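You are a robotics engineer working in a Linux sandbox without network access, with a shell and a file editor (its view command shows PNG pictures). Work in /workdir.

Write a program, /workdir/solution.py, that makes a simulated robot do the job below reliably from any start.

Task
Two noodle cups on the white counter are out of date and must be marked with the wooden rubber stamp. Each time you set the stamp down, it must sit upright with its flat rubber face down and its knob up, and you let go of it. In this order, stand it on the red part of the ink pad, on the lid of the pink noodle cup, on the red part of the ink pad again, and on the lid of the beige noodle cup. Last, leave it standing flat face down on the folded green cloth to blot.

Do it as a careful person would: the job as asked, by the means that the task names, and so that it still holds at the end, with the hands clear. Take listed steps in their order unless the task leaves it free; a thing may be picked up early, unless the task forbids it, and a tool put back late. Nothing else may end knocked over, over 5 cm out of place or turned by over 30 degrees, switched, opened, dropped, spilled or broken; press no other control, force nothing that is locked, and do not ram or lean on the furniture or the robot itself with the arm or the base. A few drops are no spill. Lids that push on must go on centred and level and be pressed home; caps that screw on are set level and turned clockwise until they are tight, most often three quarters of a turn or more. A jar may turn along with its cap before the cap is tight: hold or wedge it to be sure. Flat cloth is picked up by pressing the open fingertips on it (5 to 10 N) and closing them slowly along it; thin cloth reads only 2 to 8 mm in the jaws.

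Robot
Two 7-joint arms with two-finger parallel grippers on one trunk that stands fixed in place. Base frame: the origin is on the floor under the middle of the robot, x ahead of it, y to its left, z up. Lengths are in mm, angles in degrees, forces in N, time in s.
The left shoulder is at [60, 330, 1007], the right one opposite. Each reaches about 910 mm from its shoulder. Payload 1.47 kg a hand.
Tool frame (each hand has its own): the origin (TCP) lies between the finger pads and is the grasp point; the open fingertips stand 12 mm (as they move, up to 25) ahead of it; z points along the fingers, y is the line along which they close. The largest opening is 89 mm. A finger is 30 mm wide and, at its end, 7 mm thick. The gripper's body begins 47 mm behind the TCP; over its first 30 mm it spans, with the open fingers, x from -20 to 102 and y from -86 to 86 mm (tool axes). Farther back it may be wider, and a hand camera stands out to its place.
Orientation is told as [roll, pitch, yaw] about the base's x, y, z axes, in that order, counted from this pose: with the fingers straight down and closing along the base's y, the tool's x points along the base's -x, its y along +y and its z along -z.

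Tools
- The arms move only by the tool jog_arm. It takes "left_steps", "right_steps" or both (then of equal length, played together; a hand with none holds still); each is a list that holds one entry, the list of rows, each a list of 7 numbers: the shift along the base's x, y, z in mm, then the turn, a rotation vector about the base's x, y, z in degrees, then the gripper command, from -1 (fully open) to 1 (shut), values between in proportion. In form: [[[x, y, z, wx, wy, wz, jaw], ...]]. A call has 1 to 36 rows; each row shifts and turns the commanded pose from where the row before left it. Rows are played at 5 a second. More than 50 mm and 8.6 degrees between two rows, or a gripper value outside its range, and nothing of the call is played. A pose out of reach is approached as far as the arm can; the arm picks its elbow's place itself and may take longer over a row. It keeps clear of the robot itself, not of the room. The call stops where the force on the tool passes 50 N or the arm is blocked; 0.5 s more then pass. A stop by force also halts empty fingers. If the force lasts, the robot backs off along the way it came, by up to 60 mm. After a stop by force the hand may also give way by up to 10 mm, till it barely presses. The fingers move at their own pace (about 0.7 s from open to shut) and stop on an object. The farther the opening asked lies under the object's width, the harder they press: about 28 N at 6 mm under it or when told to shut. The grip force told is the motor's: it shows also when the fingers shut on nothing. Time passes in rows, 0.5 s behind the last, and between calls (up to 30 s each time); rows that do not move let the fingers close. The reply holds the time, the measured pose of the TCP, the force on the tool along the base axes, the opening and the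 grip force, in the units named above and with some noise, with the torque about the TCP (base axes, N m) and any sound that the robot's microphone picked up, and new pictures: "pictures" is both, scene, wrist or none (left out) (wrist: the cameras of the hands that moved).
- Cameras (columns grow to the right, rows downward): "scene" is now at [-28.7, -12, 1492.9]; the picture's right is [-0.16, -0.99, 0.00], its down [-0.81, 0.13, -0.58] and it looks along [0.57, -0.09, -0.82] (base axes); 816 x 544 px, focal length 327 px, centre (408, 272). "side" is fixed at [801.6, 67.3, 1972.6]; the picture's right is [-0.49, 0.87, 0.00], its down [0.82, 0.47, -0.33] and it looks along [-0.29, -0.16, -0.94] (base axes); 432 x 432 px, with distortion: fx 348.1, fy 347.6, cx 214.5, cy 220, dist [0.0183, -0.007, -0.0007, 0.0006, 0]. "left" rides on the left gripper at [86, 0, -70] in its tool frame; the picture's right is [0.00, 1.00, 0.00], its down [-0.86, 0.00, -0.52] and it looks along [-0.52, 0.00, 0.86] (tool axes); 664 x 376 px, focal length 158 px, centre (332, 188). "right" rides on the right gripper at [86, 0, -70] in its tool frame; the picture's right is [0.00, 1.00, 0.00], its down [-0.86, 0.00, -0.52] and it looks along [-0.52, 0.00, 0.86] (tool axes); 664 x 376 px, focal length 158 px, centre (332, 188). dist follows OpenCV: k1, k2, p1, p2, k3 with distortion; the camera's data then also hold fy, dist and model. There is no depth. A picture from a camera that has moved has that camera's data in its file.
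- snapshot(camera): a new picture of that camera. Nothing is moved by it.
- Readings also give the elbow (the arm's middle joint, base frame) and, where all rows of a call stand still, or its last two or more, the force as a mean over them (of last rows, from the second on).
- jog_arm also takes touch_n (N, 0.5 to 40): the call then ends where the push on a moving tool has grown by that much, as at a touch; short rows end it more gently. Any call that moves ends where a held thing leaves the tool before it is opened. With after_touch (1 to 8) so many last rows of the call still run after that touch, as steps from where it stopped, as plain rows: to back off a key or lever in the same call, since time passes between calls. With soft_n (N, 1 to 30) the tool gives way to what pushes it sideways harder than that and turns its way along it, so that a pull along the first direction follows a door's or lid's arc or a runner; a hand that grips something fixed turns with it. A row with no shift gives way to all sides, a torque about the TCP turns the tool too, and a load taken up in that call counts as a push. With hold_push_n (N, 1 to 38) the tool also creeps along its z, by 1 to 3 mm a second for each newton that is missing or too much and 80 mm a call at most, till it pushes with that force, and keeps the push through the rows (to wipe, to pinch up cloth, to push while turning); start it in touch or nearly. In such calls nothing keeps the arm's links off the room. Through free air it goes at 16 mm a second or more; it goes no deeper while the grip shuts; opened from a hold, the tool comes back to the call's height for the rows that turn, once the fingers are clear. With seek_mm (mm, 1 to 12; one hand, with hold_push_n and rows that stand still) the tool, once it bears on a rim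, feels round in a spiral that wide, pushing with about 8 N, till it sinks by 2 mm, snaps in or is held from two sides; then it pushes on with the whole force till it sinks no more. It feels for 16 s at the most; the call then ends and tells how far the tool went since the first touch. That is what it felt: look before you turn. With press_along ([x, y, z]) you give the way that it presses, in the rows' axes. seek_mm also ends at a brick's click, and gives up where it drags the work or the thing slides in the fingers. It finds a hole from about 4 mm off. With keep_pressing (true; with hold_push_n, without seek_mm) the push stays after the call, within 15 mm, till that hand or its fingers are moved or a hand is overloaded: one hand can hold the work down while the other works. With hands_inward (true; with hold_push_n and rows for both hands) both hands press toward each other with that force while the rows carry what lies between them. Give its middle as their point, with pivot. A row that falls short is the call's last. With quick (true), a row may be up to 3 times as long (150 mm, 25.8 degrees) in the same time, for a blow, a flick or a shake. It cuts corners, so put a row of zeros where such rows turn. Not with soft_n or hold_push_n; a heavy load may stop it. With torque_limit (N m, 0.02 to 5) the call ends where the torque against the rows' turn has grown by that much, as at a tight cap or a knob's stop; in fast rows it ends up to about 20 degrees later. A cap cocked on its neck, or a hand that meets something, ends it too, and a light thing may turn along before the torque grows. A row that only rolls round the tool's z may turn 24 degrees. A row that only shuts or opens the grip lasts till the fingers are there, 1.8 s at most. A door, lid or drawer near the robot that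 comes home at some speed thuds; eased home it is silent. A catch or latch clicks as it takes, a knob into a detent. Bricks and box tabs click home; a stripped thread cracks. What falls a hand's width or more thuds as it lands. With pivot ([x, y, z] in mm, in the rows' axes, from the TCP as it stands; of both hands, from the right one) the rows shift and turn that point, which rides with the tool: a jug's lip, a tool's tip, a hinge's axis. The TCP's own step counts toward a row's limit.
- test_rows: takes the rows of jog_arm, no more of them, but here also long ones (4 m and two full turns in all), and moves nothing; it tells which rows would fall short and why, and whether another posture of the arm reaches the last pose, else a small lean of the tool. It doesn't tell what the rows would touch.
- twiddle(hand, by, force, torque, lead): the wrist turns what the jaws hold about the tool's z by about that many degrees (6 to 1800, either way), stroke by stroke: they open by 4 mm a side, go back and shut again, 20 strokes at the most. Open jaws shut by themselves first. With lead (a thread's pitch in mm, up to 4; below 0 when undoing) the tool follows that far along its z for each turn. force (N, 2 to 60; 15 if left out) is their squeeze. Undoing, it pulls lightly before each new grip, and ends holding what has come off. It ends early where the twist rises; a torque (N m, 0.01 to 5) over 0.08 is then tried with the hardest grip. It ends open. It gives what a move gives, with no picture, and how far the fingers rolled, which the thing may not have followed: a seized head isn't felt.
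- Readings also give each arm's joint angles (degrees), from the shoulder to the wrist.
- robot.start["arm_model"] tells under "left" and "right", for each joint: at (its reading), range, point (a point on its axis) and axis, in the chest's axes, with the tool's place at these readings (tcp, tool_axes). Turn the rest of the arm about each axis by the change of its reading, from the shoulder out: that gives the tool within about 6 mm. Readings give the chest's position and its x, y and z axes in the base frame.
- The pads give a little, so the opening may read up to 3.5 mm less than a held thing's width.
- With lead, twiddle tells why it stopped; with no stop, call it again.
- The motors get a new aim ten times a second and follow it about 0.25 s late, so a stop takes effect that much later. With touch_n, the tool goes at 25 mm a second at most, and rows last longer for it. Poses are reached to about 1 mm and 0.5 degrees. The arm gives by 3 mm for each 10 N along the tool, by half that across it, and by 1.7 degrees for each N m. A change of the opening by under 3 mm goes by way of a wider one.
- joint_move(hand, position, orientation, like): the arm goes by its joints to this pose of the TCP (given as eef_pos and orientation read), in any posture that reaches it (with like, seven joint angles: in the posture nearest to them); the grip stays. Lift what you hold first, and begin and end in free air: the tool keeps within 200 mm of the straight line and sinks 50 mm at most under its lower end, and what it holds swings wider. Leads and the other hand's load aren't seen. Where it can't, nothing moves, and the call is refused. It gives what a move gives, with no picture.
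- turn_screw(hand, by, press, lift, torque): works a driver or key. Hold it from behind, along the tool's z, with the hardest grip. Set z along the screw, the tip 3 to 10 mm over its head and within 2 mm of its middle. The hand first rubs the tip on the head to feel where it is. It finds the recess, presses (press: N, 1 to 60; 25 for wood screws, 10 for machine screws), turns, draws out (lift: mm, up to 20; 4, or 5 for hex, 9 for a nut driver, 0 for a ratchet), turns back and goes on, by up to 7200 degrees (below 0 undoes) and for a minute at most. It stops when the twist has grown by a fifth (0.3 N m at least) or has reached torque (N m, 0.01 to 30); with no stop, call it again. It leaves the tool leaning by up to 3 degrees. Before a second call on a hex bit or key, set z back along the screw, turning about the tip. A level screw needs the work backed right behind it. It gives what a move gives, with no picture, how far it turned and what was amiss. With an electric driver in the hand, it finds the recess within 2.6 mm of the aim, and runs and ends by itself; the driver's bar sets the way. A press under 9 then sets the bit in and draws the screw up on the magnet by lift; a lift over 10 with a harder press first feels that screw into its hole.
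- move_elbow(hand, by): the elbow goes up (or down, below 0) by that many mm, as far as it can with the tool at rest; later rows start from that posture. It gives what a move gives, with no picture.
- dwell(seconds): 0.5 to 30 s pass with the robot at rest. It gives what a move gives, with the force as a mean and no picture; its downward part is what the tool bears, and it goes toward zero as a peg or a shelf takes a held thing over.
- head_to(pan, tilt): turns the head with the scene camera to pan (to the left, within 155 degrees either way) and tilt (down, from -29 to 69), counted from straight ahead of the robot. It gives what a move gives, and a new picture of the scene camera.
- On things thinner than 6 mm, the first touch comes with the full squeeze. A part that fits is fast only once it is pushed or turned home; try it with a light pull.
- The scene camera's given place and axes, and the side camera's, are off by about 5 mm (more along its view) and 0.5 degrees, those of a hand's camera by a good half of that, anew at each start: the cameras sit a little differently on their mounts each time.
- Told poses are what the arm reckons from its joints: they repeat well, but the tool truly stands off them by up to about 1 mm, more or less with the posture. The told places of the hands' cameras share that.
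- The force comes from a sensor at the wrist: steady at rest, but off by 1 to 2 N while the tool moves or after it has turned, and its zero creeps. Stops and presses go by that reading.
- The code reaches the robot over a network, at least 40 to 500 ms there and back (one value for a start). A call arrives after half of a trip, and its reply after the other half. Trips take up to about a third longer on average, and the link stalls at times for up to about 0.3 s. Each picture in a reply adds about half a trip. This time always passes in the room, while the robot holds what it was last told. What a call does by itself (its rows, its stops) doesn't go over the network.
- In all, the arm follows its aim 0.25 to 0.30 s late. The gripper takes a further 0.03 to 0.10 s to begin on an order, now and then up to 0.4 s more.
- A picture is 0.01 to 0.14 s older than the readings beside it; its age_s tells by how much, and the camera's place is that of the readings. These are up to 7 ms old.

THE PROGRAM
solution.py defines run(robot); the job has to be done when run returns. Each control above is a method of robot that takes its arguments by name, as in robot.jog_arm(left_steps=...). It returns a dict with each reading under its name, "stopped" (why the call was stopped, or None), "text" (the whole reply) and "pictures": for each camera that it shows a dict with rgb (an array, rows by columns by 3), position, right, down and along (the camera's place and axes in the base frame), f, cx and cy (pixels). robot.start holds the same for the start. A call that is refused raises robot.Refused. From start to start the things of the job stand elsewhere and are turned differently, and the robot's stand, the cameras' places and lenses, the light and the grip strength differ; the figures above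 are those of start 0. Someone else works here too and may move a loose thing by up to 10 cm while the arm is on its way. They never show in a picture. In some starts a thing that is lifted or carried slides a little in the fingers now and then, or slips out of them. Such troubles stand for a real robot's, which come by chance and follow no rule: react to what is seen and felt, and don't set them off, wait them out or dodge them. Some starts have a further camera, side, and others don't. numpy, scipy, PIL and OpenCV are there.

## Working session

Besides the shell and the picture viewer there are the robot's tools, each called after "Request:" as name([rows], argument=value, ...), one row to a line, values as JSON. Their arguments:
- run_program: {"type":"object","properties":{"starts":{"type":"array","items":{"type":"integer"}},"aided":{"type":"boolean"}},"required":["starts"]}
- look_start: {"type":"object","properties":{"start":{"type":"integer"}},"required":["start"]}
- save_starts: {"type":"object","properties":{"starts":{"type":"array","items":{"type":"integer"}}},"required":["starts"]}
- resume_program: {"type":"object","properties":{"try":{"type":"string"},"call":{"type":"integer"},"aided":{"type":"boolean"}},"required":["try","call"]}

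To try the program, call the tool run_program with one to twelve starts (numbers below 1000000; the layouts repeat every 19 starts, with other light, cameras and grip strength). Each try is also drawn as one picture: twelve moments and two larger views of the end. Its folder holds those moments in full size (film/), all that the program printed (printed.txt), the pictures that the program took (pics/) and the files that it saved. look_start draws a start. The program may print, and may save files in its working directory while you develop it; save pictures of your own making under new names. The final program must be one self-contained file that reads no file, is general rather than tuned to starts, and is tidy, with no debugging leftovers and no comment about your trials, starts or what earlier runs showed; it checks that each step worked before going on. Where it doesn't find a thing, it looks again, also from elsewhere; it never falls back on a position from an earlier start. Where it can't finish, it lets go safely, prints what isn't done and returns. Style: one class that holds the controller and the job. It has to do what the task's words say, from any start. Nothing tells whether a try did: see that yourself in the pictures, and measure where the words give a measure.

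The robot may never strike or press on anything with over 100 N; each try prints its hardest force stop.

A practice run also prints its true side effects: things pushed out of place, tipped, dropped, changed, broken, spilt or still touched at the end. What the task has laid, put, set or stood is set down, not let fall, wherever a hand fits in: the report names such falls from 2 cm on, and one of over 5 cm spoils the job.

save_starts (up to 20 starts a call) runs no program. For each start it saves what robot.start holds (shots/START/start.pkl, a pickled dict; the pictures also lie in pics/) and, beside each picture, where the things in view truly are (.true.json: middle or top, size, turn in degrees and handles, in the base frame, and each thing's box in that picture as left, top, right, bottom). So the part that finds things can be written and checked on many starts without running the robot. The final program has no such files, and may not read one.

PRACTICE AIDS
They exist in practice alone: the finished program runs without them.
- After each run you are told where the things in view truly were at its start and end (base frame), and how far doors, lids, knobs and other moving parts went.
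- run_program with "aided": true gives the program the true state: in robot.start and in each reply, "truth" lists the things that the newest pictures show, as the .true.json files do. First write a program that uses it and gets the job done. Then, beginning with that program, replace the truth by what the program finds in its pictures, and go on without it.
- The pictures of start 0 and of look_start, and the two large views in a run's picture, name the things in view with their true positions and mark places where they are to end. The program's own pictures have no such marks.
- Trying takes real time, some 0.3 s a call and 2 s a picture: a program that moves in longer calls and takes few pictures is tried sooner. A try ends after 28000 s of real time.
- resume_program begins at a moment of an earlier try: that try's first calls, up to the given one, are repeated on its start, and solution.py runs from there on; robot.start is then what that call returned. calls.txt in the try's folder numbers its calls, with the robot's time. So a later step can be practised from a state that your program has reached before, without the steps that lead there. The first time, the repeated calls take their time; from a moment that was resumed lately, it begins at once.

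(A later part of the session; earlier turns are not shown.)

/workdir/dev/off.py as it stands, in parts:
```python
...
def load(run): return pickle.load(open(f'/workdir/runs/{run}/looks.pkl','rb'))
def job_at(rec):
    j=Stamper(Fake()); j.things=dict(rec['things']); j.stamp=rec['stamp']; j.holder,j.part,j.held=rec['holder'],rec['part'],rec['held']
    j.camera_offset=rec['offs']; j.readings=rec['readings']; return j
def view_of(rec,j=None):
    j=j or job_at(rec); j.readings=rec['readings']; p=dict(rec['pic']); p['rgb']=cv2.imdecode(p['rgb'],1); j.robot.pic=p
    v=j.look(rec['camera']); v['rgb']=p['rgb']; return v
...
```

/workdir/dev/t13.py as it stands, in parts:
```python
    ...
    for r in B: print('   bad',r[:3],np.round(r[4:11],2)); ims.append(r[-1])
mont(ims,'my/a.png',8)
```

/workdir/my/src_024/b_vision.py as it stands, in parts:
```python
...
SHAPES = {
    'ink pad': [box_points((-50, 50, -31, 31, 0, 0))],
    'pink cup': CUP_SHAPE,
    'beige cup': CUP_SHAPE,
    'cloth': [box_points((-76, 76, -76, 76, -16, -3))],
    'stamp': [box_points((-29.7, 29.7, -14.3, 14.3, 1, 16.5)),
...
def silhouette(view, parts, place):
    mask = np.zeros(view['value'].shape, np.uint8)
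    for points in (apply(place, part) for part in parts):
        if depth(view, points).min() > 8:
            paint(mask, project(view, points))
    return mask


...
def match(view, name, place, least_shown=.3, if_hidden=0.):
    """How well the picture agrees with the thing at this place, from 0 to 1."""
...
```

```bash
cd /workdir && sed -n 360,720p src/c_job.py
```

```text
        for view in self.views_around(self.last_seen):
            found, tried = search_stamp([view], self.things, self.last_seen, self.search_radius), []
            found.sort(key=lambda pair: distance(pair[1], pose(self.last_seen)) / 1500 - pair[0])
            for agreement, place in found:
                fresh = (all(distance(place, other) > 90 for other in tried)
                         and sum(distance(place, other) < 60 for other in rejected) < 2)
                if agreement > .55 and fresh and len(tried) < 2:
                    if self.inspect(place):
                        return
                    tried.append(place)
            rejected += tried
        raise LookupError('the stamp is not to be found within reach')

    def inspect(self, place):
        """Looks at a place from two sides, then closer if in doubt; tells if the stamp is there."""
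        agreement = 0
        for close in (False, True):
            point, views = apply(place, MIDDLE[None])[0], []
            for _ in range(2):
                hand = self.move_to_view(point, close, views)
                views += [self.look(hand)] if hand else []
            if views:
                agreement, place = stamp_near(views, self.things, point)
            if agreement < .5 or (agreement > .82 and angle(place[:3, 2], UP) < 1):
                break
            self.stamp = place
        self.stamp = place if agreement > GOOD_MATCH else None
        return self.stamp is not None

    # -------- planning

    def choose_grip(self, target):
        """The hand, the stamp's part and the grip that get the stamp to the target most easily."""
        picks = {(hand, part): self.picks(hand, part) for hand in SIDE for part in GRIPS}
        for to, plans in product((target, 'counter'), (self.direct_plans, self.handover_plans)):
            options = plans(picks, to)
            for index in best_first(np.array([option[0] for option in options])):
                _, hand, part, grip, end = options[index]
                self.park(OTHER[hand])
                tool = self.stamp @ grip
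                way = self.route(hand, self.over_stamp(tool, part)) + [tool]
                if self.can_follow(hand, way + self.route(hand, end, tool, (part, inv(grip)))):
                    return hand, part, grip
        return None

    def choose_pull(self):
        """A way to draw the resting stamp toward open space: hand, tool pose and shift."""
        pulls = np.array([turn(z=way) @ [length, 0, 0]
                          for way in range(0, 360, 15) for length in (40, 75)])
        swept = apply(self.stamp, STAMP_POINTS) + np.multiply.outer((.3, .6, 1), pulls)[:, :, None]
        into_pad = np.maximum(-outside(swept, self.things['ink pad'], OPEN_PAD).min(-1), 0)
        pull = pulls[(self.crowding(swept.mean(2)) + 6 * into_pad).sum(0).argmin()]
        tools = pointing_at(upper_side(self.stamp))
        gap = np.min([cup_gap(self.things[cup], shifted(tools, part * pull), SHUT_BALLS)
                      for cup in CUPS for part in (0, .5, 1)], axis=0)
        free = (gap > 0) & (self.clearance(backed(tools, 50), SHUT_BALLS) > 0)
        free &= self.clearance(tools, SHUT_BALLS, margin=-np.inf) > 0
        costs = np.array([strain(hand, tools) + np.maximum(10 - gap, 0) / 2 for hand in SIDE])
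        for index in best_first(np.where(free, costs, np.inf)):
            hand, tool = list(SIDE)[index // len(tools)], tools[index % len(tools)]
            self.park(OTHER[hand])
            if self.can_follow(hand, self.route(hand, backed(tool, 50)) + [tool, shifted(tool, pull)]):
                return hand, tool, pull
        raise RuntimeError('no hand can get at the stamp')

    def way_from_rims(self):
        """The shift that takes the held stamp out from under the overhanging rim of a cup."""
        points, shift = apply(self.tool(self.holder) @ self.held, STAMP_POINTS), np.zeros(3)
        for cup in self.places_of(*CUPS).values() if points[:, 2].min() < LID - 20 else ():
            nearest = min((points - cup[:3, 3]) * [1, 1, 0], key=norm)
            shift += unit(nearest) * max(82 - norm(nearest), 0)
        return shift

    def picks(self, hand, part):
        """The grips that can take the stamp where it rests, and their costs."""
        grips, costs = GRIPS[part]
        tools = self.stamp @ grips
        lift = np.maximum(-self.clearance(tools, BALLS[part]), 0)
        tools = raised(tools, lift)
        tight = self.clearance(tools, BALLS[part], margin=9) < -1
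        upright = self.stamp[2, 2] > .9
        costs = costs + strain(hand, tools, LID + (95 if upright else 50)) + lift / 5 + 2 * tight
        costs += 2 if self.is_parked(hand) else (twist(tools, self.tool(hand)) / 120) ** 2
        usable = np.isfinite(costs) & (np.abs(tools[:, 2, 1]) < .55) & (lift < (1 if upright else 9))
        return inv(self.stamp) @ tools[usable], costs[usable]

    def direct_plans(self, picks, target):
        options = []
        for (hand, part), (grips, costs) in picks.items():
            for grip, cost, ends, more in zip(grips, costs, *self.placings(hand, part, grips, target)):
                options.append((cost + more.min(), hand, part, grip, ends[more.argmin()]))
        return options

    def handover_plans(self, picks, target):
        return [(cost, hand, part, grip, meeting @ grip) for (hand, part), pick in picks.items()
                for cost, grip, meeting, _ in islice(self.handovers(hand, part, *pick, target, 5), 12)]

    def handovers(self, giver, part, grips, costs, target, margin):
        """Ways to pass the stamp on, best first: cost, first grip, stamp's pose, second grip."""
        taker, next_part = OTHER[giver], NEXT_PART[part]
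        takes, later = GRIPS[next_part]
        placing = self.placings(taker, next_part, takes, target)[1].min(1)
        if target == 'counter' and next_part != 'knob':  # it can be handed back by the knob
            placing = np.minimum(placing, 30)
        later = later + placing
        takes, later = takes[np.isfinite(later)], later[np.isfinite(later)]
        meetings = np.array([pose((self.middle_x(), y, LID + 85) - axes @ MIDDLE, axes)
                             for y in (-110, -20, 70) for axes in PASSING])
        giving = costs[:, None] + strain(giver, meetings @ grips[:, None])
        taking = later[:, None] + strain(taker, meetings @ takes[:, None])
        taking += 4 * (1 - meetings[:, 2, 2])
        least = np.array([(row + taking).min(1) for row in giving])
        for index in np.argsort(least, axis=None)[:min(np.isfinite(least).sum(), 3000)]:
            first, second = np.unravel_index(index, least.shape)
            pair = {part: grips[first], next_part: takes[second]}
            if hands_fit(pair, margin):
                meeting = meetings[(giving[first] + taking[second]).argmin()]
                room = min(self.clearance(meeting @ pair[p], BALLS[p], LID + 22) for p in pair)
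                yield least[first, second], grips[first], raised(meeting, max(-room, -20)), takes[second]

    def choose_spot(self, target):
        """Where on the target, in its frame, the held stamp is best stood; None if nowhere."""
        hand = self.holder
        (tools,), (costs,) = self.placings(hand, self.part, inv(self.held)[None], target, slack=3)
        for index in best_first(costs + (twist(tools, self.tool(hand)) / 120) ** 2, 8):
            if self.can_follow(hand, self.route(hand, tools[index])):
                return inv(self.things.get(target, np.eye(4))) @ tools[index] @ self.held
        return None

    def placings(self, hand, part, grips, target, slack=0):
        """For each grip, the tool poses that stand the stamp on the target, and their costs."""
        spots, costs = self.spots(hand, target)
        tools = spots @ grips[:, None]
        costs = costs + strain(hand, tools)
        fair = costs < costs.min(1, keepdims=True) + 10
        for margin, penalty in ((11, 3), (4 - slack, np.inf)):
            tight = self.clearance(tools[fair], BALLS[part], margin=margin) < -slack
            costs[fair] += np.where(tight, penalty, 0)
        return tools, np.where(fair, costs, np.inf)

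    def spots(self, hand, target):
        """Poses of the stamp standing on the target, and their costs."""
        if target == 'ink pad':
            options = [(self.things[target] @ pose(rotation=turn(z=half + skew)), (skew / 12) ** 2)
                       for half in (0, 180) for skew in (0, -8, 8, -16, 16)]
        elif target == 'counter':
            points = np.array([(self.middle_x() + x, y, COUNTER)
                               for x in (-50, 0, 50) for y in range(-300, 301, 60)])
            costs = (points[:, 1] / 150) ** 2 + self.crowding(points)
            options = [(pose(points[index], turn(z=yaw)), costs[index])
                       for index in np.argsort(costs)[:3] for yaw in range(0, 360, 20)]
        else:
            middle = self.things[target][:3, 3]
            outward = bearing(middle - SHOULDER[hand])
            nearer = turn(z=outward) @ [-30 if target == 'cloth' else -12, 0, 0]
            # Before the long way to the cloth, the block is best left square to the arm.
            square = 3 * (target == STEPS[-2])
            options = [(pose(middle + part * nearer, turn(z=outward + yaw)),
                        2 * part + square * np.cos(np.radians(yaw)) ** 2)
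                       for part in (0, 1) for yaw in range(0, 360, 15)]
        return np.array([spot for spot, _ in options]), np.array([cost for _, cost in options])

    def middle_x(self):
        """A depth that lies well within the counter."""
        return np.mean([place[0, 3] for place in self.things.values()])

    def crowding(self, points):
        """How badly the stamp would be placed at these points: near a thing or an edge."""
        footprints = {**FOOTPRINT, 'ink pad': OPEN_PAD}
        near = sum(np.maximum((88 if name in CUPS else 40) - outside(points, place, footprints[name]), 0)
                   for name, place in self.things.items())
        (front, back), x = self.free_strip(), points[..., 0]
        return near + 4 * np.abs(x - np.clip(x, front + 70, back - 50))

    def free_strip(self):
        """The depths between which the things show that there is free counter."""
        corners = np.vstack([apply(place, SHAPES[name][0]) for name, place in self.things.items()])
        return corners[:, 0].min(), corners[:, 0].max()

    def clearance(self, tools, balls, floor=COUNTER, margin=4, mind_stamp=False):
        """How far each tool pose could sink before these balls meet the floor or a thing."""
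        obstacles = [(place, FOOTPRINT[name], TOP[name]) for name, place in self.things.items()]
        if mind_stamp and self.stamp is not None:
            top = apply(self.stamp, STAMP_POINTS)[:, 2].max()
            obstacles.append((self.stamp @ pose(MIDDLE, self.stamp[:3, :3].T), (0, 0, 60), top + 14))
        points, radii = apply(tools, balls[:, :3]), balls[:, 3]
        under = np.full(points.shape[:-1], floor)
        for place, footprint, top in obstacles:
            under[(outside(points, place, footprint) < radii + margin) & (under < top)] = top
        return (points[..., 2] - radii - under).min(-1)

    def over_stamp(self, tool, part):
        return raised(tool, max(-self.clearance(tool, BALLS[part], mind_stamp=True), 0))

    def lack_of_height(self, hand, tools, load=None, high=True):
        """How far tool poses lie under the height for travel, either far (high) or near."""
        load = load or (hand == self.holder and (self.part, self.held))
        floor = LID + 20 if high else COUNTER + 6
        if load:
            return -self.clearance(tools, load_balls(*load), floor)
        if self.stamp is None and not self.holder:  # it might stand on a lid
            floor = LID + 88
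        return -self.clearance(tools, BALLS['knob'], floor, mind_stamp=True)

    def at_safe_height(self, hand, tool):
        return raised(tool, max(self.lack_of_height(hand, tool), 0))

    def route(self, hand, goal, start=None, load=None):
        """Poses that lead up, across and down to the goal, clear of the things."""
        start = self.tool(hand) if start is None else start
        middle = (start[:3, 3] + goal[:3, 3]) / 2
        easy, stops = pose(middle, easy_pose(hand, middle)), [start, goal]
        if twist(start, goal) > 30 and max(twist(start, easy), twist(goal, easy)) > 100:
            stops.insert(1, easy)  # the wrist cannot turn all the way round
        way = np.vstack([between(a, b) for a, b in zip(stops, stops[1:])])
        far = norm((goal - start)[:2, 3]) > 70
        level = (way[:, 2, 3] + self.lack_of_height(hand, way, load, high=far)).max()
        return [raised(stop, max(level - stop[2, 3], 0)) for stop in stops] + [goal]

    def low_route(self, route):
        """A route for the held stamp, bent and lowered so that a fall would do least harm."""
        way = route[:1]
        for a, b in zip(route, route[1:-1]):
            way += between(a, b, 2 + int(max(distance(a, b) / 22, twist(a, b) / 7)))[1:]
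        index = np.arange(len(way))
        waves = np.sin(np.outer((1, 2), np.pi * index / index[-1]))
        bends = np.array(list(product(range(-125, 151, 25), (0, -25, 25, -50, 50)))) @ waves
        ways = np.array([shifted(way, np.outer(bend, (1, 0, 0))) for bend in bends])
        margin = np.minimum(8 + 12 * np.minimum(index, index[::-1]), 44)[:, None]
        room = self.clearance(ways, load_balls(self.part, self.held), TOP['ink pad'], margin)
        ways[..., 2, 3] = maximum_filter1d(ways[..., 2, 3] - room + 14, 3)
        stamps = (ways @ self.held)[..., :3, 3]
        (front, back), x, fall = self.free_strip(), stamps[..., 0], stamps[..., 2] - COUNTER
        harm = (.15 + fall / 350 + 1.5 * np.maximum(1 - (x - front) / (1.6 * fall + 40), 0)
                + np.maximum(x - back + 50, 0) / 30)
        costs = (harm[:, 1:] * distance(ways[:, 1:], ways[:, :-1])).sum(1)
        costs += 5 * strain(self.holder, ways[:, 1:-1]).max(1, initial=0)
        return [*ways[costs.argmin()], route[-1]] if np.isfinite(costs.min()) else route

    # -------- moving

    def tool(self, hand):
        axes = Rotation.from_euler('xyz', self.readings[f'{hand}_orientation'], degrees=True)
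        return pose(self.readings[f'{hand}_eef_pos'], axes.as_matrix() @ UNTURNED_TOOL)

    def width(self, hand):
        return self.readings[f'{hand}_gripper_width']

    def is_parked(self, hand):
        return distance(self.tool(hand), PARKED[hand]) < 20

    def rows(self, hand, poses, pace, spin=7.5):
        """Rows that lead through the poses, by at most pace mm and spin degrees each."""
        rows, at = [], self.tool(hand)
        for goal in poses:
            step = step_between(at, goal)
            count = int(np.ceil(max(norm(step[:3]) / pace, norm(step[3:]) / spin) - 1e-4))
            rows += [[*(step / count).tolist(), self.jaw_command(hand)] for _ in range(count)]
            at = goal
        return rows or [self.still_row(hand)]

    def jaw_command(self, hand):
        return 1 - 2 * self.jaws[hand] / FULL_OPENING

    def still_row(self, hand):
        return [0] * 6 + [self.jaw_command(hand)]

    def can_follow(self, hand, poses):
        try:
            reply = self.robot.test_rows(**{f'{hand}_steps': [self.rows(hand, poses, 150, 35)]})
        except self.robot.Refused:
            return False
        return 'fall short' not in reply['text']

    def play(self, hand, rows, **options):
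        """Plays rows and minds the held stamp; gives the reason if they were stopped."""
        for first in range(0, len(rows), 36):
            self.readings = self.robot.jog_arm(**{f'{hand}_steps': [rows[first:first + 36]]}, **options)
            stopped = self.readings['stopped']
            if self.holder and self.width(self.holder) < WIDTH[self.part] - 8:
                self.readings = self.robot.dwell(seconds=1.5)
                if self.width(self.holder) < 8:
                    self.let_go(self.holder)
                    raise RuntimeError('the stamp slipped out of the fingers')
            if stopped:
                return stopped
        return None

    def move(self, hand, poses, pace=15, tolerance=8):
        stopped = self.play(hand, self.rows(hand, poses, pace) + [self.still_row(hand)])
        if stopped or distance(self.tool(hand), poses[-1]) > tolerance:
            raise RuntimeError(stopped or f'the {hand} hand did not reach its aim')

    def feel_toward(self, hand, goal, pace, force):
        """Moves slowly till the goal or a touch; tells whether it touched."""
        return bool(self.play(hand, self.rows(hand, [goal], pace), touch_n=force))

    def travel(self, hand, goal, tolerance=8):
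        if hand != self.holder:
            self.jaws[hand] = OPENING['knob']
        self.move(hand, self.route(hand, goal), 25 if hand == self.holder else 42, tolerance)

    def rise(self, hand):
        goal = self.at_safe_height(hand, self.tool(hand))
        if distance(goal, self.tool(hand)) > 2:
            self.move(hand, [goal], pace=20, tolerance=40)

    def park(self, hand):
        if not self.is_parked(hand):
            self.travel(hand, PARKED[hand], tolerance=np.inf)
            self.rest(hand)

    def rest(self, hand):
        """Brings an arm that is in free air to its parking place, in its usual posture."""
        axes = Rotation.from_matrix(PARKED[hand][:3, :3] @ UNTURNED_TOOL)
        try:
            self.readings = self.robot.joint_move(
                hand=hand, position=PARKED[hand][:3, 3].tolist(), like=REST_POSTURE,
                orientation=axes.as_euler('xyz', degrees=True).tolist())
        except self.robot.Refused:
            self.travel(hand, PARKED[hand], tolerance=60)

    def set_jaws(self, hand, opening):
        self.jaws[hand] = opening
        if abs(self.width(hand) - opening) > 3:
            self.play(hand, [self.still_row(hand)])

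    def take_hold(self, hand, part, stamp):
        self.set_jaws(hand, 0)
        if abs(self.width(hand) - WIDTH[part]) > 5:
            self.set_jaws(hand, OPENING[part])
            raise RuntimeError(f'the jaws did not close on the {part}')
        held = inv(self.tool(hand)) @ stamp
        held[1, 3] -= apply(held, HOLD[part][None])[0, 1]  # the jaws centre what they hold
        self.holder, self.part, self.held = hand, part, held
        self.stamp = self.set_on = None
        self.search_radius = 400

    def let_go(self, hand):
        self.last_seen, self.holder = self.tool(hand)[:3, 3], None
        self.set_jaws(hand, OPENING[self.part])
        if self.width(hand) < WIDTH[self.part] + 10:
            self.set_jaws(hand, FULL_OPENING)


def run(robot):
    Stamper(robot).run()
```

```bash
cd /workdir && cat dev/harness.py dev/x_drop.py dev/off.py dev/sheet.py; ls runs | tail -30; ls my
```

```text
# ---- development harness (never part of the final file)
import sys as _sys, time as _time, pickle as _pickle, traceback as _tb
class _Proxy:
    def __init__(s, robot):
        s.r = robot; s.start = robot.start; s.Refused = robot.Refused; s.truth = {}; s.n = 0; s.t = 0; s.hook = None; s.log = []
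    def __getattr__(s, name):
        f = getattr(s.r, name)
        def call(**kw):
            s.n += 1
            if s.hook:
                kw = s.hook(name, kw) or kw
            try: r = f(**kw)
            except s.Refused as e:
                print('    REFUSED', name, e); raise
            for t in r.get('truth') or []: s.truth[t['name']] = t
            s.t = r.get('time_s', s.t)
            if name == 'test_rows' and 'every row is in reach' not in r['text']: print('    test:', r['text'][:260].replace('\n', ' | '))
            if name != 'test_rows':
                heard = [l for l in r['text'].split('\n') if l.startswith('heard')]
                if heard or (r['stopped'] and 'as much as was asked' not in r['stopped']): print('    !', s.n, heard, r['stopped'])
            return r
        return call
_N = {'ink pad': 'ink pad', 'pink cup': 'prawn noodle cup', 'beige cup': 'mushroom noodle cup', 'cloth': 'folded cleaning cloth'}
def _wrap(job, px, name):
    f = getattr(job, name)
    def g(*a, **k):
        c = _time.process_time(); n0 = px.n
        r = f(*a, **k)
        args = [x for x in a if isinstance(x, str)]; extra = ''
        if name == 'choose_pull': extra = f'{r[0]} tilt {angle(r[1][:3,2],-UP):.0f} head {bearing(r[1][:3,2]):.0f} at {np.round(r[1][:3,3])} pull {np.round(r[2])}'
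        elif name == 'choose_grip' and r:
            t = job.stamp @ r[2]; extra = f'{r[0]} {r[1]} tilt {angle(t[:3,2],-UP):.0f} head {bearing(t[:3,2]):.0f} strain {strain(r[0],t):.1f} cam {t[2,0]:.1f}'
        elif name == 'look':
            extra = ' '.join(x[:4] for x in sorted(r['seen']))
            for n, tn in _N.items():
                t = px.truth.get(tn)
                if t and n in r['seen'] and (n != 'ink pad' or 'top' in t):
                    e = norm(job.things[n][:2, 3] - t.get('top', t.get('centre'))[:2])
                    if e > 8: extra += f' ERR {n} {e:.0f}'
        elif name in ('inspect', 'set_down', 'pass_on'): extra = str(r)
        elif name == 'choose_spot': extra = 'None' if r is None else str(np.round(r[:2, 3]))
        if name in ('look', 'watch_stamp', 'inspect', 'take_hold', 'touch_down'):
            S = job.tool(job.holder) @ job.held if job.holder else job.stamp
            t = px.truth.get('rubber stamp')
            if S is not None and (name != 'look' or job.holder):
                k = apply(S, HOLD['knob'][None])[0]
                extra += f' | knob {np.round(k)} tilt {angle(S[:3,2],UP):.0f} yaw {bearing(S[:,0]):.0f}'
                if t and 'handles' in t and name != 'touch_down': extra += f" err {np.round(k-t['handles'][0])} true tilt {t['tilt']} yaw {t['yaw']}"
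        if name in ('take_hold', 'touch_down'):
            h = a[0]; extra += f" w {job.width(h)} F {job.readings[h+'_wrist_force']} j {np.round(job.readings[h+'_joint angles'])}"
        print(f'{px.t:6.1f} #{px.n} {name} {args} {extra} cpu {_time.process_time()-c:.1f}')
        return r
    setattr(job, name, g)
_fit_stamp = fit_stamp
def run(robot):
    real = _sys.stdout; _sys.stdout = open('out.txt', 'w', buffering=1)
    np.set_printoptions(suppress=True, linewidth=200)
    px = _Proxy(robot)
    if 'left' not in robot.start['pictures']:
        px.start = dict(robot.dwell(seconds=1)); px.start['pictures'] = {h: robot.snapshot(camera=h)['pictures'][h] for h in SIDE}
    job = Stamper(px); gu = job.give_up
    def give_up():
        if _sys.exc_info()[0] in (KeyError, IndexError): _tb.print_exc(file=_sys.stdout)
        gu()
    job.give_up = give_up
    for name in 'look carry watch_stamp inspect choose_pull draw_out choose_grip choose_spot take_hold touch_down set_down pass_on stand_on rest'.split(): _wrap(job, px, name)
    if '_setup' in globals(): _setup(job, px)
    try: job.run()
    except Exception: _tb.print_exc(file=_sys.stdout)
    print('offsets', {h: np.round(o, 1) for h, o in job.camera_offset.items()})
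    _sys.stdout = real
    for l in open('out.txt'):
        if l[0].isalpha() and not l.startswith('offsets') and not ('_true_pose' in globals() and 'slipped' in l): print(l.rstrip().replace('On the way to the ', '>')[:110])
# practice drill: drops are injected on carries; every look is logged with the truth
import os as _os
def _true_pose(t):
    c = np.array(t['centre']); z = unit(np.array(t['handles'][0]) - c); best = None
    if t['tilt'] < 2: return pose(c - [0, 0, 39], turn(z=t['yaw']))
    u = unit(np.cross(z, UP + [1e-3, 0, 0])); v = np.cross(z, u)
    for a in np.radians(np.arange(0, 360, 3)):
        x = u * np.cos(a) + v * np.sin(a); R = np.column_stack([x, np.cross(z, x), z]); P = pose(c - 39 * z, R)
        zs = apply(P, STAMP_POINTS)[:, 2]
        e = abs(zs.min() - t['foot_top_z'][0]) + abs(zs.max() - t['foot_top_z'][1]) + .3 * abs((bearing(x) - t['yaw'] + 180) % 360 - 180)
        if best is None or e < best[0]: best = e, P
    return best[1]
def _setup(job, px, DROPS=4):
    globals()['STEPS'] = STEPS * 2 if DROPS else STEPS[:1]
    rng = np.random.default_rng(int(abs(job.readings['right_eef_pos'][0]) * 10) + SEED)
    st = {'n': 0, 'armed': False}; log = []
    def hook(name, kw):
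        if name != 'jog_arm' or not job.holder or not st['armed'] or 'touch_n' in kw: return
        key = job.holder + '_steps'
        if key not in kw: return
        rows = kw[key][0]
        for i in range(len(rows) - 1):
            st['left'] -= 1
            if st['left'] <= 0:
                jaw = 1 - 2 * (WIDTH[job.part] + 12) / 89
                rows = rows[:i] + [r[:6] + [jaw] for r in (rows[i:i + 2])] + [[0] * 6 + [jaw]] + [[0] * 6 + [1]] * 4
                st['armed'] = False; st['n'] += 1; st['gap'] = 1
                print(f'DROP {st["n"]} near', np.round(job.tool(job.holder)[:3, 3] + np.sum(rows, 0)[:3]), 'call', px.n)
                return {key: [rows]}
    px.hook = hook
    th = job.take_hold
    def take_hold(hand, part, stamp):
        th(hand, part, stamp)
        if stamp[2, 2] > .95 and st['n'] < DROPS and not st['armed'] and not st.get('gap'):
            st['armed'] = True; st['left'] = rng.integers(6, 26)
    job.take_hold = take_hold
    so = job.stand_on
    def stand_on(t): so(t); st['gap'] = 0; st['armed'] = False
    job.stand_on = stand_on
    cg = job.choose_grip
    def choose_grip(t):
        r = cg(t); st['stuck'] = 0 if r else st.get('stuck', 0) + 1
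        if st['stuck'] > STUCK: raise LookupError('drill: stuck')
        return r
    job.choose_grip = choose_grip
    lk = job.look
    def look(camera):
        keep = {}
        snap = px.r.snapshot
        class R:
            def __getattr__(s, n): return getattr(px, n)
            def snapshot(s, camera):
                r = px.snapshot(camera=camera); keep.update(r['pictures'][camera]); return r
        before = dict(things=dict(job.things), stamp=job.stamp, holder=job.holder, part=job.part, held=job.held, offs=dict(job.camera_offset),
                      readings={k: v for k, v in job.readings.items() if k not in ('pictures', 'text', 'truth')})
        job.robot = R(); v = lk(camera); job.robot = px
        keep['rgb'] = cv2.imencode('.png', keep['rgb'])[1]
        log.append(dict(before, n=px.n, camera=camera, pic=keep, truth=dict(px.truth), by=[f.name for f in _tb.extract_stack()][-6:]))
        return v
    job.look = look
    fs = job.find_stamp
    def find_stamp():
        try: fs()
        except LookupError:
            t = px.truth['rubber stamp']; print('MISSED', t['centre'], t['tilt'], px.n)
            if t['centre'][2] < 790: raise
            job.stamp = _true_pose(t); return
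        t = px.truth['rubber stamp']; P = _true_pose(t)
        print('FOUND' if st['n'] else ' found', t['centre'], 'tilt', t['tilt'], 'err', np.round(apply(job.stamp, HOLD['knob'][None])[0] - t['handles'][0]), 'axis err', round(angle(P[:3, 2], job.stamp[:3, 2])), 'est tilt', round(angle(job.stamp[:3, 2], UP)))
    job.find_stamp = find_stamp
    rn = job.run
    def run():
        try: rn()
        finally: _pickle.dump(log, open('looks.pkl', 'wb'))
    job.run = run
SEED = 1; STUCK = 4
import json, sys, types, numpy as np, cv2
sys.path.insert(0,'/workdir/dev')
src=''.join(open(f'/workdir/src/{f}').read() for f in ('a_geometry.py','b_vision.py','c_job.py'))
exec(compile(src,'sol','exec'),globals())
np.set_printoptions(suppress=True,linewidth=200,precision=2)
CAM=np.array([[0,-.8575,-.5145],[1,0,0],[0,-.5145,.8575]])
def picture(path):
    d=json.load(open(path[:-4]+'.json')); d['rgb']=cv2.imread(path)[...,::-1].copy(); return d
class Fake:
    Refused=KeyError
    def __init__(s): s.start={'pictures':{}}
    def snapshot(s,camera): return {'pictures':{camera:s.pic}}
def job_for(things,offsets={}):
    j=Stamper(Fake()); j.things=dict(things); j.camera_offset.update({k:np.array(v) for k,v in offsets.items()})
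    j.tools={h:PARKED[h] for h in SIDE}; j.widths={h:66. for h in SIDE}
    j.tool=lambda h:j.tools[h]; j.width=lambda h:j.widths[h]
    return j
def look(j,path,width=66.):
    cam=path[:-4].split('_')[-1]; p=j.robot.pic=picture(path)
    j.tools={h:PARKED[h] for h in SIDE}
    if cam in SIDE:
        A=np.column_stack([p['right'],p['down'],p['along']]); R=A@CAM.T
        j.tools[cam]=pose(np.array(p['position'])-R@[86,0,-70],R); j.widths[cam]=width
    v=j.look(cam); v['rgb']=p['rgb']; return v
def show(view,name,place,size=300):
    w=window_on(view,name,place); m=outline(w,name,place)
    shift=(.5-w['corner'])*w['scale']-.5; warp=np.array([[w['scale'],0,shift[0]],[0,w['scale'],shift[1]]])
    a=cv2.warpAffine(view['rgb'][...,::-1].copy(),warp,(200,200))
    b=np.dstack([(1-w['shown'])*120,np.maximum(w['weight'],0)*255,np.maximum(-w['weight'],0)*160]).astype(np.uint8)
    cs,_=cv2.findContours(m,cv2.RETR_LIST,cv2.CHAIN_APPROX_NONE)
    for i in (a,b): cv2.drawContours(i,cs,-1,(255,255,0),1)
    o=np.hstack([a,b]); cv2.putText(o,f'{match(view,name,place):.2f}',(3,15),0,.5,(0,255,255),1)
    return o
from mont import mont
import pickle
def load(run): return pickle.load(open(f'/workdir/runs/{run}/looks.pkl','rb'))
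def job_at(rec):
    j=Stamper(Fake()); j.things=dict(rec['things']); j.stamp=rec['stamp']; j.holder,j.part,j.held=rec['holder'],rec['part'],rec['held']
    j.camera_offset=rec['offs']; j.readings=rec['readings']; return j
def view_of(rec,j=None):
    j=j or job_at(rec); j.readings=rec['readings']; p=dict(rec['pic']); p['rgb']=cv2.imdecode(p['rgb'],1); j.robot.pic=p
    v=j.look(rec['camera']); v['rgb']=p['rgb']; return v
exec(open('/workdir/dev/x_drop.py').read().split('def _setup')[0])
true_pose=_true_pose
"""sheet.py out run...: the hand pictures taken just after each release, one row a run"""
import sys, glob, json, cv2, numpy as np
rows=[]
for run in sys.argv[2:]:
    fs=[f for f in sorted(glob.glob(run+'/pics/*.json')) if f.endswith(('left.json','right.json'))]
    cs=[json.load(open(f)) for f in fs]
    ims=[]
    for i in range(1,len(fs)):
        a,b=np.array(cs[i-1]['position']),np.array(cs[i]['position'])
        if np.linalg.norm((a-b)[:2])<5 and b[2]-a[2]>20 and np.dot(cs[i]['along'],cs[i-1]['along'])>.999 and int(fs[i].split('/')[-1][:3])-int(fs[i-1].split('/')[-1][:3]) in (3,4):
            im=cv2.imread(fs[i][:-4]+'png')[70:310,212:452]
            im=cv2.resize(im,(200,200),interpolation=cv2.INTER_AREA)
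            cv2.putText(im,run.split('start')[-1]+' #'+fs[i].split('/')[-1][:-5],(3,14),0,.45,(0,255,255),1)
            ims.append(im)
    rows.append(ims)
n=max(map(len,rows))
cv2.imwrite(sys.argv[1],np.vstack([np.hstack(r+[np.zeros((200,200,3),np.uint8)]*(n-len(r))) for r in rows]))
print([len(r) for r in rows])
020_start121
020_start122
020_start123
020_start124
020_start125
020_start126
021_start127
021_start128
021_start129
021_start130
021_start131
021_start132
022_start114
022_start118
022_start128
023_start0
023_start10
023_start128
023_start13
023_start3
024_start1
024_start12
024_start15
024_start2
024_start4
024_start9
025_start12
025_start2
025_start4
025_start7
a.png
b.png
col.pkl
cov.png
low.png
m.png
scene0.png
scene1.png
scene2.png
scene3.png
scene4.png
sheet019.png
sheet020.png
sheet021.png
side.png
slip128.png
solution_021.py
src_011
src_021
src_024
t12.pkl
truecal.pkl
```

```bash
cd /workdir; grep -v " look \[" runs/025_start12/out.txt | cut -c1-230 | head -150
```

```text
   3.3 #1 rest ['left']  cpu 0.0
   7.4 #3 rest ['right']  cpu 0.0
  18.4 #13 inspect [] True | knob [515. -90. 861.] tilt 0 yaw 153 err [ 1. -3.  0.] true tilt 0 yaw -26.0 cpu 1.2
 found [514.0, -87.0, 839.0] tilt 0 err [ 1. -3.  0.] axis err 0 est tilt 0
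  18.4 #14 choose_grip ['ink pad'] right knob tilt 20 head 63 strain 0.6 cam 0.3 cpu 0.2
  22.9 #16 watch_stamp ['right']  | knob [515. -90. 861.] tilt 0 yaw 153 err [ 1. -3.  0.] true tilt 0 yaw -26.0 cpu 0.2
  28.2 #19 watch_stamp ['right']  | knob [514. -89. 861.] tilt 0 yaw 153 err [ 0. -2.  0.] true tilt 0 yaw -26.0 cpu 0.2
  31.7 #21 take_hold ['right', 'knob']  | knob [515. -90. 861.] tilt 0 yaw 153 err [-1. -2.  0.] true tilt 0 yaw -26.0 w 31.3 F [0.2, 0.2, -0.1] j [ 17.   7.   8. 131.  24.  28. -59.] cpu 0.0
  33.2 #24 choose_spot ['ink pad'] [-0.  0.] cpu 0.0
DROP 1 near [710. -80. 909.] call 31
  45.5 #31 carry []  cpu 0.7
  53.0 #37 touch_down ['right']  | knob [713. -79. 894.] tilt 0 yaw 67 w 24.9 F [0.6, -0.1, 1.3] j [ 49.  37. -28.  88.  -7.  40.  56.] cpu 0.0
On the way to the ink pad: the stamp does not sit well.
  56.1 #40 choose_spot ['ink pad'] [-0.  0.] cpu 0.0
  61.1 #43 carry []  cpu 0.3
  68.7 #49 touch_down ['right']  | knob [714. -78. 894.] tilt 0 yaw 67 w 24.9 F [0.2, 0.1, 1.1] j [ 52.  37. -32.  91. -13.  36.  62.] cpu 0.0
On the way to the ink pad: the stamp does not sit well.
  71.8 #52 choose_spot ['ink pad'] [-0.  0.] cpu 0.0
  76.7 #55 carry []  cpu 0.3
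  84.0 #61 touch_down ['right']  | knob [713. -79. 894.] tilt 0 yaw 66 w 24.4 F [0.2, 0.0, 1.0] j [ 52.  37. -31.  91. -14.  37.  64.] cpu 0.0
  87.9 #65 watch_stamp ['right']  | knob [708. -76. 875.] tilt 0 yaw 67 err [-0. -0.  0.] true tilt 0 yaw -113.0 cpu 0.2
  87.9 #65 set_down ['ink pad'] True cpu 1.5
  87.9 #65 stand_on ['ink pad']  cpu 7.8
  87.9 #66 choose_grip ['pink cup'] right knob tilt 28 head 22 strain 0.0 cam 0.5 cpu 0.4
  92.3 #68 watch_stamp ['right']  | knob [708. -77. 875.] tilt 0 yaw 67 err [ 0. -1.  0.] true tilt 0 yaw -113.0 cpu 0.1
  97.5 #71 watch_stamp ['right']  | knob [707. -77. 875.] tilt 0 yaw 67 err [-1. -1.  0.] true tilt 0 yaw -113.0 cpu 0.2
 101.1 #73 take_hold ['right', 'knob']  | knob [707. -76. 875.] tilt 0 yaw 67 err [-1. -0.  0.] true tilt 0 yaw -113.0 w 30.7 F [0.1, -0.4, -0.1] j [23. 32. -2. 99.  3. 22. -2.] cpu 0.0
 102.6 #76 choose_spot ['pink cup'] [-0. -0.] cpu 0.0
DROP 2 near [ 659.  110. 1006.] call 81
 112.3 #81 carry []  cpu 0.5
 120.1 #87 touch_down ['right']  | knob [662. 110. 994.] tilt 0 yaw 82 w 25.5 F [0.5, 0.0, 0.7] j [37. 28. -1. 87. -3. 29. 13.] cpu 0.0
On the way to the pink cup: the stamp does not sit well.
 122.1 #90 choose_spot ['pink cup'] [ 0. -0.] cpu 0.0
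 125.3 #93 carry []  cpu 0.2
 132.9 #99 touch_down ['right']  | knob [662. 108. 993.] tilt 0 yaw 81 w 25.5 F [0.6, 0.0, 1.0] j [37. 26. -1. 93. -4. 20. 15.] cpu 0.0
 136.7 #103 watch_stamp ['right']  | knob [658. 109. 973.] tilt 0 yaw 79 err [ 1. -2.  0.] true tilt 0 yaw -102.0 cpu 0.2
 136.7 #103 set_down ['pink cup'] True cpu 1.1
 136.7 #103 stand_on ['pink cup']  cpu 3.1
 136.7 #104 choose_grip ['ink pad'] right knob tilt 28 head 34 strain 0.0 cam 0.5 cpu 0.2
 140.2 #106 watch_stamp ['right']  | knob [658. 109. 973.] tilt 0 yaw 79 err [ 1. -2.  0.] true tilt 0 yaw -102.0 cpu 0.2
 145.3 #109 watch_stamp ['right']  | knob [657. 109. 973.] tilt 0 yaw 78 err [ 0. -2.  0.] true tilt 0 yaw -102.0 cpu 0.2
 148.9 #111 take_hold ['right', 'knob']  | knob [658. 109. 973.] tilt 0 yaw 78 err [-0. -1. -0.] true tilt 0 yaw -102.0 w 30.7 F [0.1, 0.4, 0.2] j [35. 34.  2. 78. -4. 40.  5.] cpu 0.0
 150.5 #114 choose_spot ['ink pad'] [ 0. -0.] cpu 0.0
DROP 3 near [699. -50. 961.] call 119
    ! 119 ['heard: thud'] None
On the way to the ink pad: the stamp slipped out of the fingers.
 179.1 #135 inspect [] False cpu 4.3
 186.8 #137 rest ['right']  cpu 0.0
 201.6 #150 inspect [] False cpu 4.1
 219.9 #163 inspect [] False cpu 3.7
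 239.8 #178 inspect [] False cpu 3.7
 256.1 #186 rest ['right']  cpu 0.0
 264.0 #191 rest ['left']  cpu 0.0
MISSED [687.0, -129.0, 828.0] 123 194
 267.8 #195 choose_grip ['ink pad'] right sides tilt 5 head 81 strain 5.5 cam -0.1 cpu 2.1
 279.8 #198 watch_stamp ['right']  | knob [ 684. -146.  816.] tilt 123 yaw 80 err [-0.  1. -0.] true tilt 123 yaw 80.0 cpu 0.2
 284.7 #201 watch_stamp ['right']  | knob [ 685. -145.  816.] tilt 123 yaw 80 err [ 1.  2. -0.] true tilt 123 yaw 80.0 cpu 0.2
 288.0 #203 take_hold ['right', 'sides']  | knob [ 685. -145.  816.] tilt 123 yaw 80 err [ 0.  2. -0.] true tilt 123 yaw 80.0 w 29.9 F [-0.2, 0.3, 0.0] j [ 25.  43. -11.  72.  13.  64. 111.] cpu 0.0
 289.6 #205 choose_spot ['ink pad'] None cpu 0.0
 289.6 #205 set_down ['ink pad'] False cpu 0.0
 311.9 #215 take_hold ['left', 'knob']  | knob [ 646.   82. 1068.] tilt 37 yaw 59 err [ 2. -2.  0.] true tilt 35 yaw 60.0 w 30.4 F [-0.3, -1.2, 0.9] j [ 20.  10.  -7.  99.  44.  50. -13.] cpu 0.0
 321.6 #219 rest ['right']  cpu 0.0
 321.6 #219 pass_on ['ink pad'] True cpu 0.7
 321.6 #220 choose_spot ['ink pad'] [-0.  0.] cpu 0.0
 329.7 #225 carry []  cpu 0.5
 337.2 #230 touch_down ['left']  | knob [713. -78. 876.] tilt 0 yaw 68 w 30.4 F [0.0, 0.1, 0.9] j [ 54.  48. -26.  80.   2.  24.  32.] cpu 0.0
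 341.4 #234 watch_stamp ['left']  | knob [712. -78. 875.] tilt 0 yaw 68 err [-1. -1.  0.] true tilt 0 yaw 68.0 cpu 0.2
 341.4 #234 set_down ['ink pad'] True cpu 1.2
 341.4 #234 stand_on ['ink pad']  cpu 28.5
 341.4 #235 choose_grip ['beige cup'] left knob tilt 44 head -22 strain 0.3 cam 0.7 cpu 0.7
 345.2 #237 watch_stamp ['left']  | knob [713. -77. 875.] tilt 0 yaw 68 err [-0. -0.  0.] true tilt 0 yaw 68.0 cpu 0.1
 350.3 #240 watch_stamp ['left']  | knob [713. -78. 875.] tilt 0 yaw 68 err [-0. -1.  0.] true tilt 0 yaw 68.0 cpu 0.2
 354.0 #242 take_hold ['left', 'knob']  | knob [713. -78. 875.] tilt 0 yaw 68 err [-0. -1.  0.] true tilt 0 yaw 68.0 w 30.4 F [0.4, 0.4, 0.5] j [ 46.  44. -17.  91.   1.   3.  16.] cpu 0.0
 355.5 #245 choose_spot ['beige cup'] [ 0. -0.] cpu 0.0
 364.3 #250 carry []  cpu 0.6
 371.9 #255 touch_down ['left']  | knob [ 602. -294.  975.] tilt 0 yaw 41 w 30.4 F [0.0, -0.2, 0.8] j [49. 47.  0. 64. -2. 26.  4.] cpu 0.0
 376.0 #259 watch_stamp ['left']  | knob [ 602. -292.  973.] tilt 0 yaw 40 err [0. 0. 0.] true tilt 0 yaw 43.0 cpu 0.2
 376.0 #259 set_down ['beige cup'] True cpu 1.3
 376.0 #259 stand_on ['beige cup']  cpu 2.5
 376.0 #260 choose_grip ['cloth'] left knob tilt 44 head -50 strain 0.4 cam 0.7 cpu 0.8
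 379.5 #262 watch_stamp ['left']  | knob [ 602. -292.  973.] tilt 0 yaw 40 err [0. 0. 0.] true tilt 0 yaw 43.0 cpu 0.2
 384.7 #265 watch_stamp ['left']  | knob [ 603. -292.  973.] tilt 0 yaw 40 err [ 1. -0.  0.] true tilt 0 yaw 43.0 cpu 0.2
 388.3 #267 take_hold ['left', 'knob']  | knob [ 603. -292.  973.] tilt 0 yaw 40 err [-1. -1.  0.] true tilt 0 yaw 43.0 w 30.4 F [0.2, 0.4, 0.2] j [47. 46.  3. 67. -1. 23. -1.] cpu 0.0
 389.8 #270 choose_spot ['cloth'] [-0.  0.] cpu 0.0
DROP 4 near [ 648. -200.  999.] call 273
On the way to the cloth: the stamp slipped out of the fingers.
 409.6 #279 rest ['left']  cpu 0.0
 424.8 #291 inspect [] True | knob [ 759. -159.  816.] tilt 90 yaw -49 err [-0. -1.  0.] true tilt 89 yaw -49.0 cpu 3.2
FOUND [775.0, -144.0, 816.0] tilt 89 err [-0. -1.  0.] axis err 1 est tilt 90
 424.8 #291 choose_grip ['cloth']  cpu 11.9
 424.8 #292 choose_pull [] right tilt 30 head 20 at [ 783. -108.  861.] pull [-53. -53.   0.] cpu 0.2
 461.0 #301 rest ['right']  cpu 0.0
 461.0 #301 draw_out []  cpu 0.3
On the way to the cloth: no hand could take the stamp where it was.
 476.9 #314 inspect [] True | knob [ 707. -211.  816.] tilt 90 yaw 131 err [ 1. -1.  0.] true tilt 89 yaw -48.0 cpu 3.5
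FOUND [723.0, -196.0, 816.0] tilt 89 err [ 1. -1.  0.] axis err 2 est tilt 90
 476.9 #315 choose_grip ['cloth'] right knob tilt 0 head 131 strain 2.2 cam 0.0 cpu 12.5
 494.6 #317 watch_stamp ['right']  | knob [ 707. -212.  816.] tilt 90 yaw 131 err [ 1. -2.  0.] true tilt 89 yaw -48.0 cpu 0.2
 499.6 #320 watch_stamp ['right']  | knob [ 707. -212.  816.] tilt 90 yaw 132 err [ 1. -2.  0.] true tilt 89 yaw -48.0 cpu 0.2
 503.2 #322 take_hold ['right', 'knob']  | knob [ 707. -212.  816.] tilt 90 yaw 132 err [-1. -1. -0.] true tilt 89 yaw -47.0 w 31.3 F [0.4, -0.2, 0.3] j [  4.  46.  10.  73.  -8.  62. -28.] cpu 0.0
 504.8 #324 choose_spot ['cloth'] None cpu 0.0
 504.8 #324 set_down ['cloth'] False cpu 0.0
 531.4 #335 rest ['left']  cpu 0.0
On the way to the cloth: the second hand does not see the stamp well.
 531.4 #336 choose_spot ['cloth'] [-0.  0.] cpu 0.0
On the way to the cloth: the pink cup is not where it was.
 541.2 #345 choose_spot ['cloth'] [0. 0.] cpu 0.0
On the way to the cloth: the pink cup is not where it was.
 541.2 #350 choose_spot ['cloth'] [0. 0.] cpu 0.0
On the way to the cloth: the pink cup is not where it was.
 541.2 #355 choose_spot ['cloth'] [0. 0.] cpu 0.0
On the way to the cloth: the pink cup is not where it was.
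 541.2 #360 choose_spot ['cloth'] [0. 0.] cpu 0.0
On the way to the cloth: the pink cup is not where it was.
 541.2 #365 choose_spot ['cloth'] [0. 0.] cpu 0.0
On the way to the cloth: the pink cup is not where it was.
 541.2 #370 choose_spot ['cloth'] [0. 0.] cpu 0.0
On the way to the cloth: the pink cup is not where it was.
 541.2 #375 choose_spot ['cloth'] [0. 0.] cpu 0.0
On the way to the cloth: the pink cup is not where it was.
 541.2 #380 choose_spot ['cloth'] [0. 0.] cpu 0.0
On the way to the cloth: the pink cup is not where it was.
 541.2 #383 choose_spot ['cloth'] [0. 0.] cpu 0.0
While clearing up: the pink cup is not where it was.
 541.2 #385 choose_spot ['counter'] None cpu 0.0
 541.2 #385 set_down ['counter'] False cpu 0.0
 584.2 #390 rest ['right']  cpu 0.0
Stopped: the stamp could not be stood on the cloth. Not done: standing the stamp on the cloth, then the ink pad, then the pink cup, then the ink pad, then the beige cup, then the cloth
offsets {'left': array([ 1.7, -3.7, -3.7]), 'right': array([-5.2, -2.3,  1.8])}
```

```bash
cd /workdir && cat > /tmp/a.py <<'E'
import sys; sys.path.insert(0,'/workdir/dev')
from off import *
L=load('025_start12')
for r in L:
    if 322<=r['n']<=350:
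        t=r['truth']
        print(r['n'],r['camera'],r['by'][-4:],'pink',r['things']['pink cup'][:3,3],t['prawn noodle cup'].get('top',t['prawn noodle cup'].get('centre')),'beige',r['things']['beige cup'][:3,3],t['mushroom noodle cup'].get('top',t['mushroom noodle cup'].get('centre')))
ims=[]
for r in L:
    if r['n'] in (329,330,331,332,333,337,338,339,340,341,342,343,344):
        j=job_at(r); v=view_of(r,j)
        im=v['rgb'][...,::-1].copy(); cv2.putText(im,f"{r['n']} {r['camera']} {sorted(v['seen'])}",(3,15),0,.5,(0,255,255),1)
        m=silhouette(v,SHAPES['pink cup'],j.things['pink cup']); cs,_=cv2.findContours(m,cv2.RETR_LIST,cv2.CHAIN_APPROX_NONE); cv2.drawContours(im,cs,-1,(255,255,0),1)
        print(r['n'],match(v,'pink cup',j.things['pink cup'],.12,1))
        ims.append(cv2.resize(im,(664,376)))
while len(ims)%2: ims.append(ims[0]*0)
cv2.imwrite('my/a.png',np.vstack([np.hstack(ims[i:i+2]) for i in range(0,len(ims),2)]))
E
python3 /tmp/a.py
```

```text
324 scene ['g', 'stand_on', 'pick_up', 'look'] pink [663.35 107.72 912.  ] [662.0, 111.0, 856.0] beige [ 599.95 -294.72  912.  ] [602.0, -293.0, 856.0]
331 right ['<genexpr>', 'g', 'pass_on', 'look'] pink [663.35 107.72 912.  ] [662.0, 111.0, 856.0] beige [ 599.95 -294.72  912.  ] [602.0, -293.0, 856.0]
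332 left ['<genexpr>', 'g', 'pass_on', 'look'] pink [659.54 110.84 912.  ] [662.0, 111.0, 856.0] beige [ 599.95 -294.72  912.  ] [602.0, -293.0, 856.0]
338 right ['g', 'carry', 'watch_things', 'look'] pink [659.54 110.84 912.  ] [662.0, 111.0, 856.0] beige [ 599.95 -294.72  912.  ] [602.0, -293.0, 856.0]
340 right ['g', 'carry', 'watch_things', 'look'] pink [659.35 110.88 912.  ] [662.0, 111.0, 856.0] beige [ 599.95 -294.72  912.  ] [602.0, -293.0, 856.0]
342 right ['g', 'carry', 'watch_things', 'look'] pink [660.47 108.9  912.  ] [662.0, 111.0, 856.0] beige [ 599.95 -294.72  912.  ] [602.0, -293.0, 856.0]
343 right ['stand_on', 'find_things', 'views_around', 'look'] pink [660.47 108.9  912.  ] [662.0, 111.0, 856.0] beige [ 599.95 -294.72  912.  ] [602.0, -293.0, 856.0]
344 scene ['stand_on', 'find_things', 'views_around', 'look'] pink [660.47 108.9  912.  ] [662.0, 111.0, 856.0] beige [ 599.95 -294.72  912.  ] [602.0, -293.0, 856.0]
347 right ['g', 'carry', 'watch_things', 'look'] pink [660.47 108.9  912.  ] [662.0, 111.0, 856.0] beige [ 599.95 -294.72  912.  ] [602.0, -293.0, 856.0]
348 right ['stand_on', 'find_things', 'views_around', 'look'] pink [660.47 108.9  912.  ] [662.0, 111.0, 856.0] beige [ 599.95 -294.72  912.  ] [602.0, -293.0, 856.0]
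349 scene ['stand_on', 'find_things', 'views_around', 'look'] pink [660.47 108.9  912.  ] [662.0, 111.0, 856.0] beige [ 599.95 -294.72  912.  ] [602.0, -293.0, 856.0]
331 0.9080043435096741
332 1
338 0.9440597891807556
340 0.952207088470459
342 0.48808372020721436
343 0.4975953698158264
344 0.9533159732818604
```

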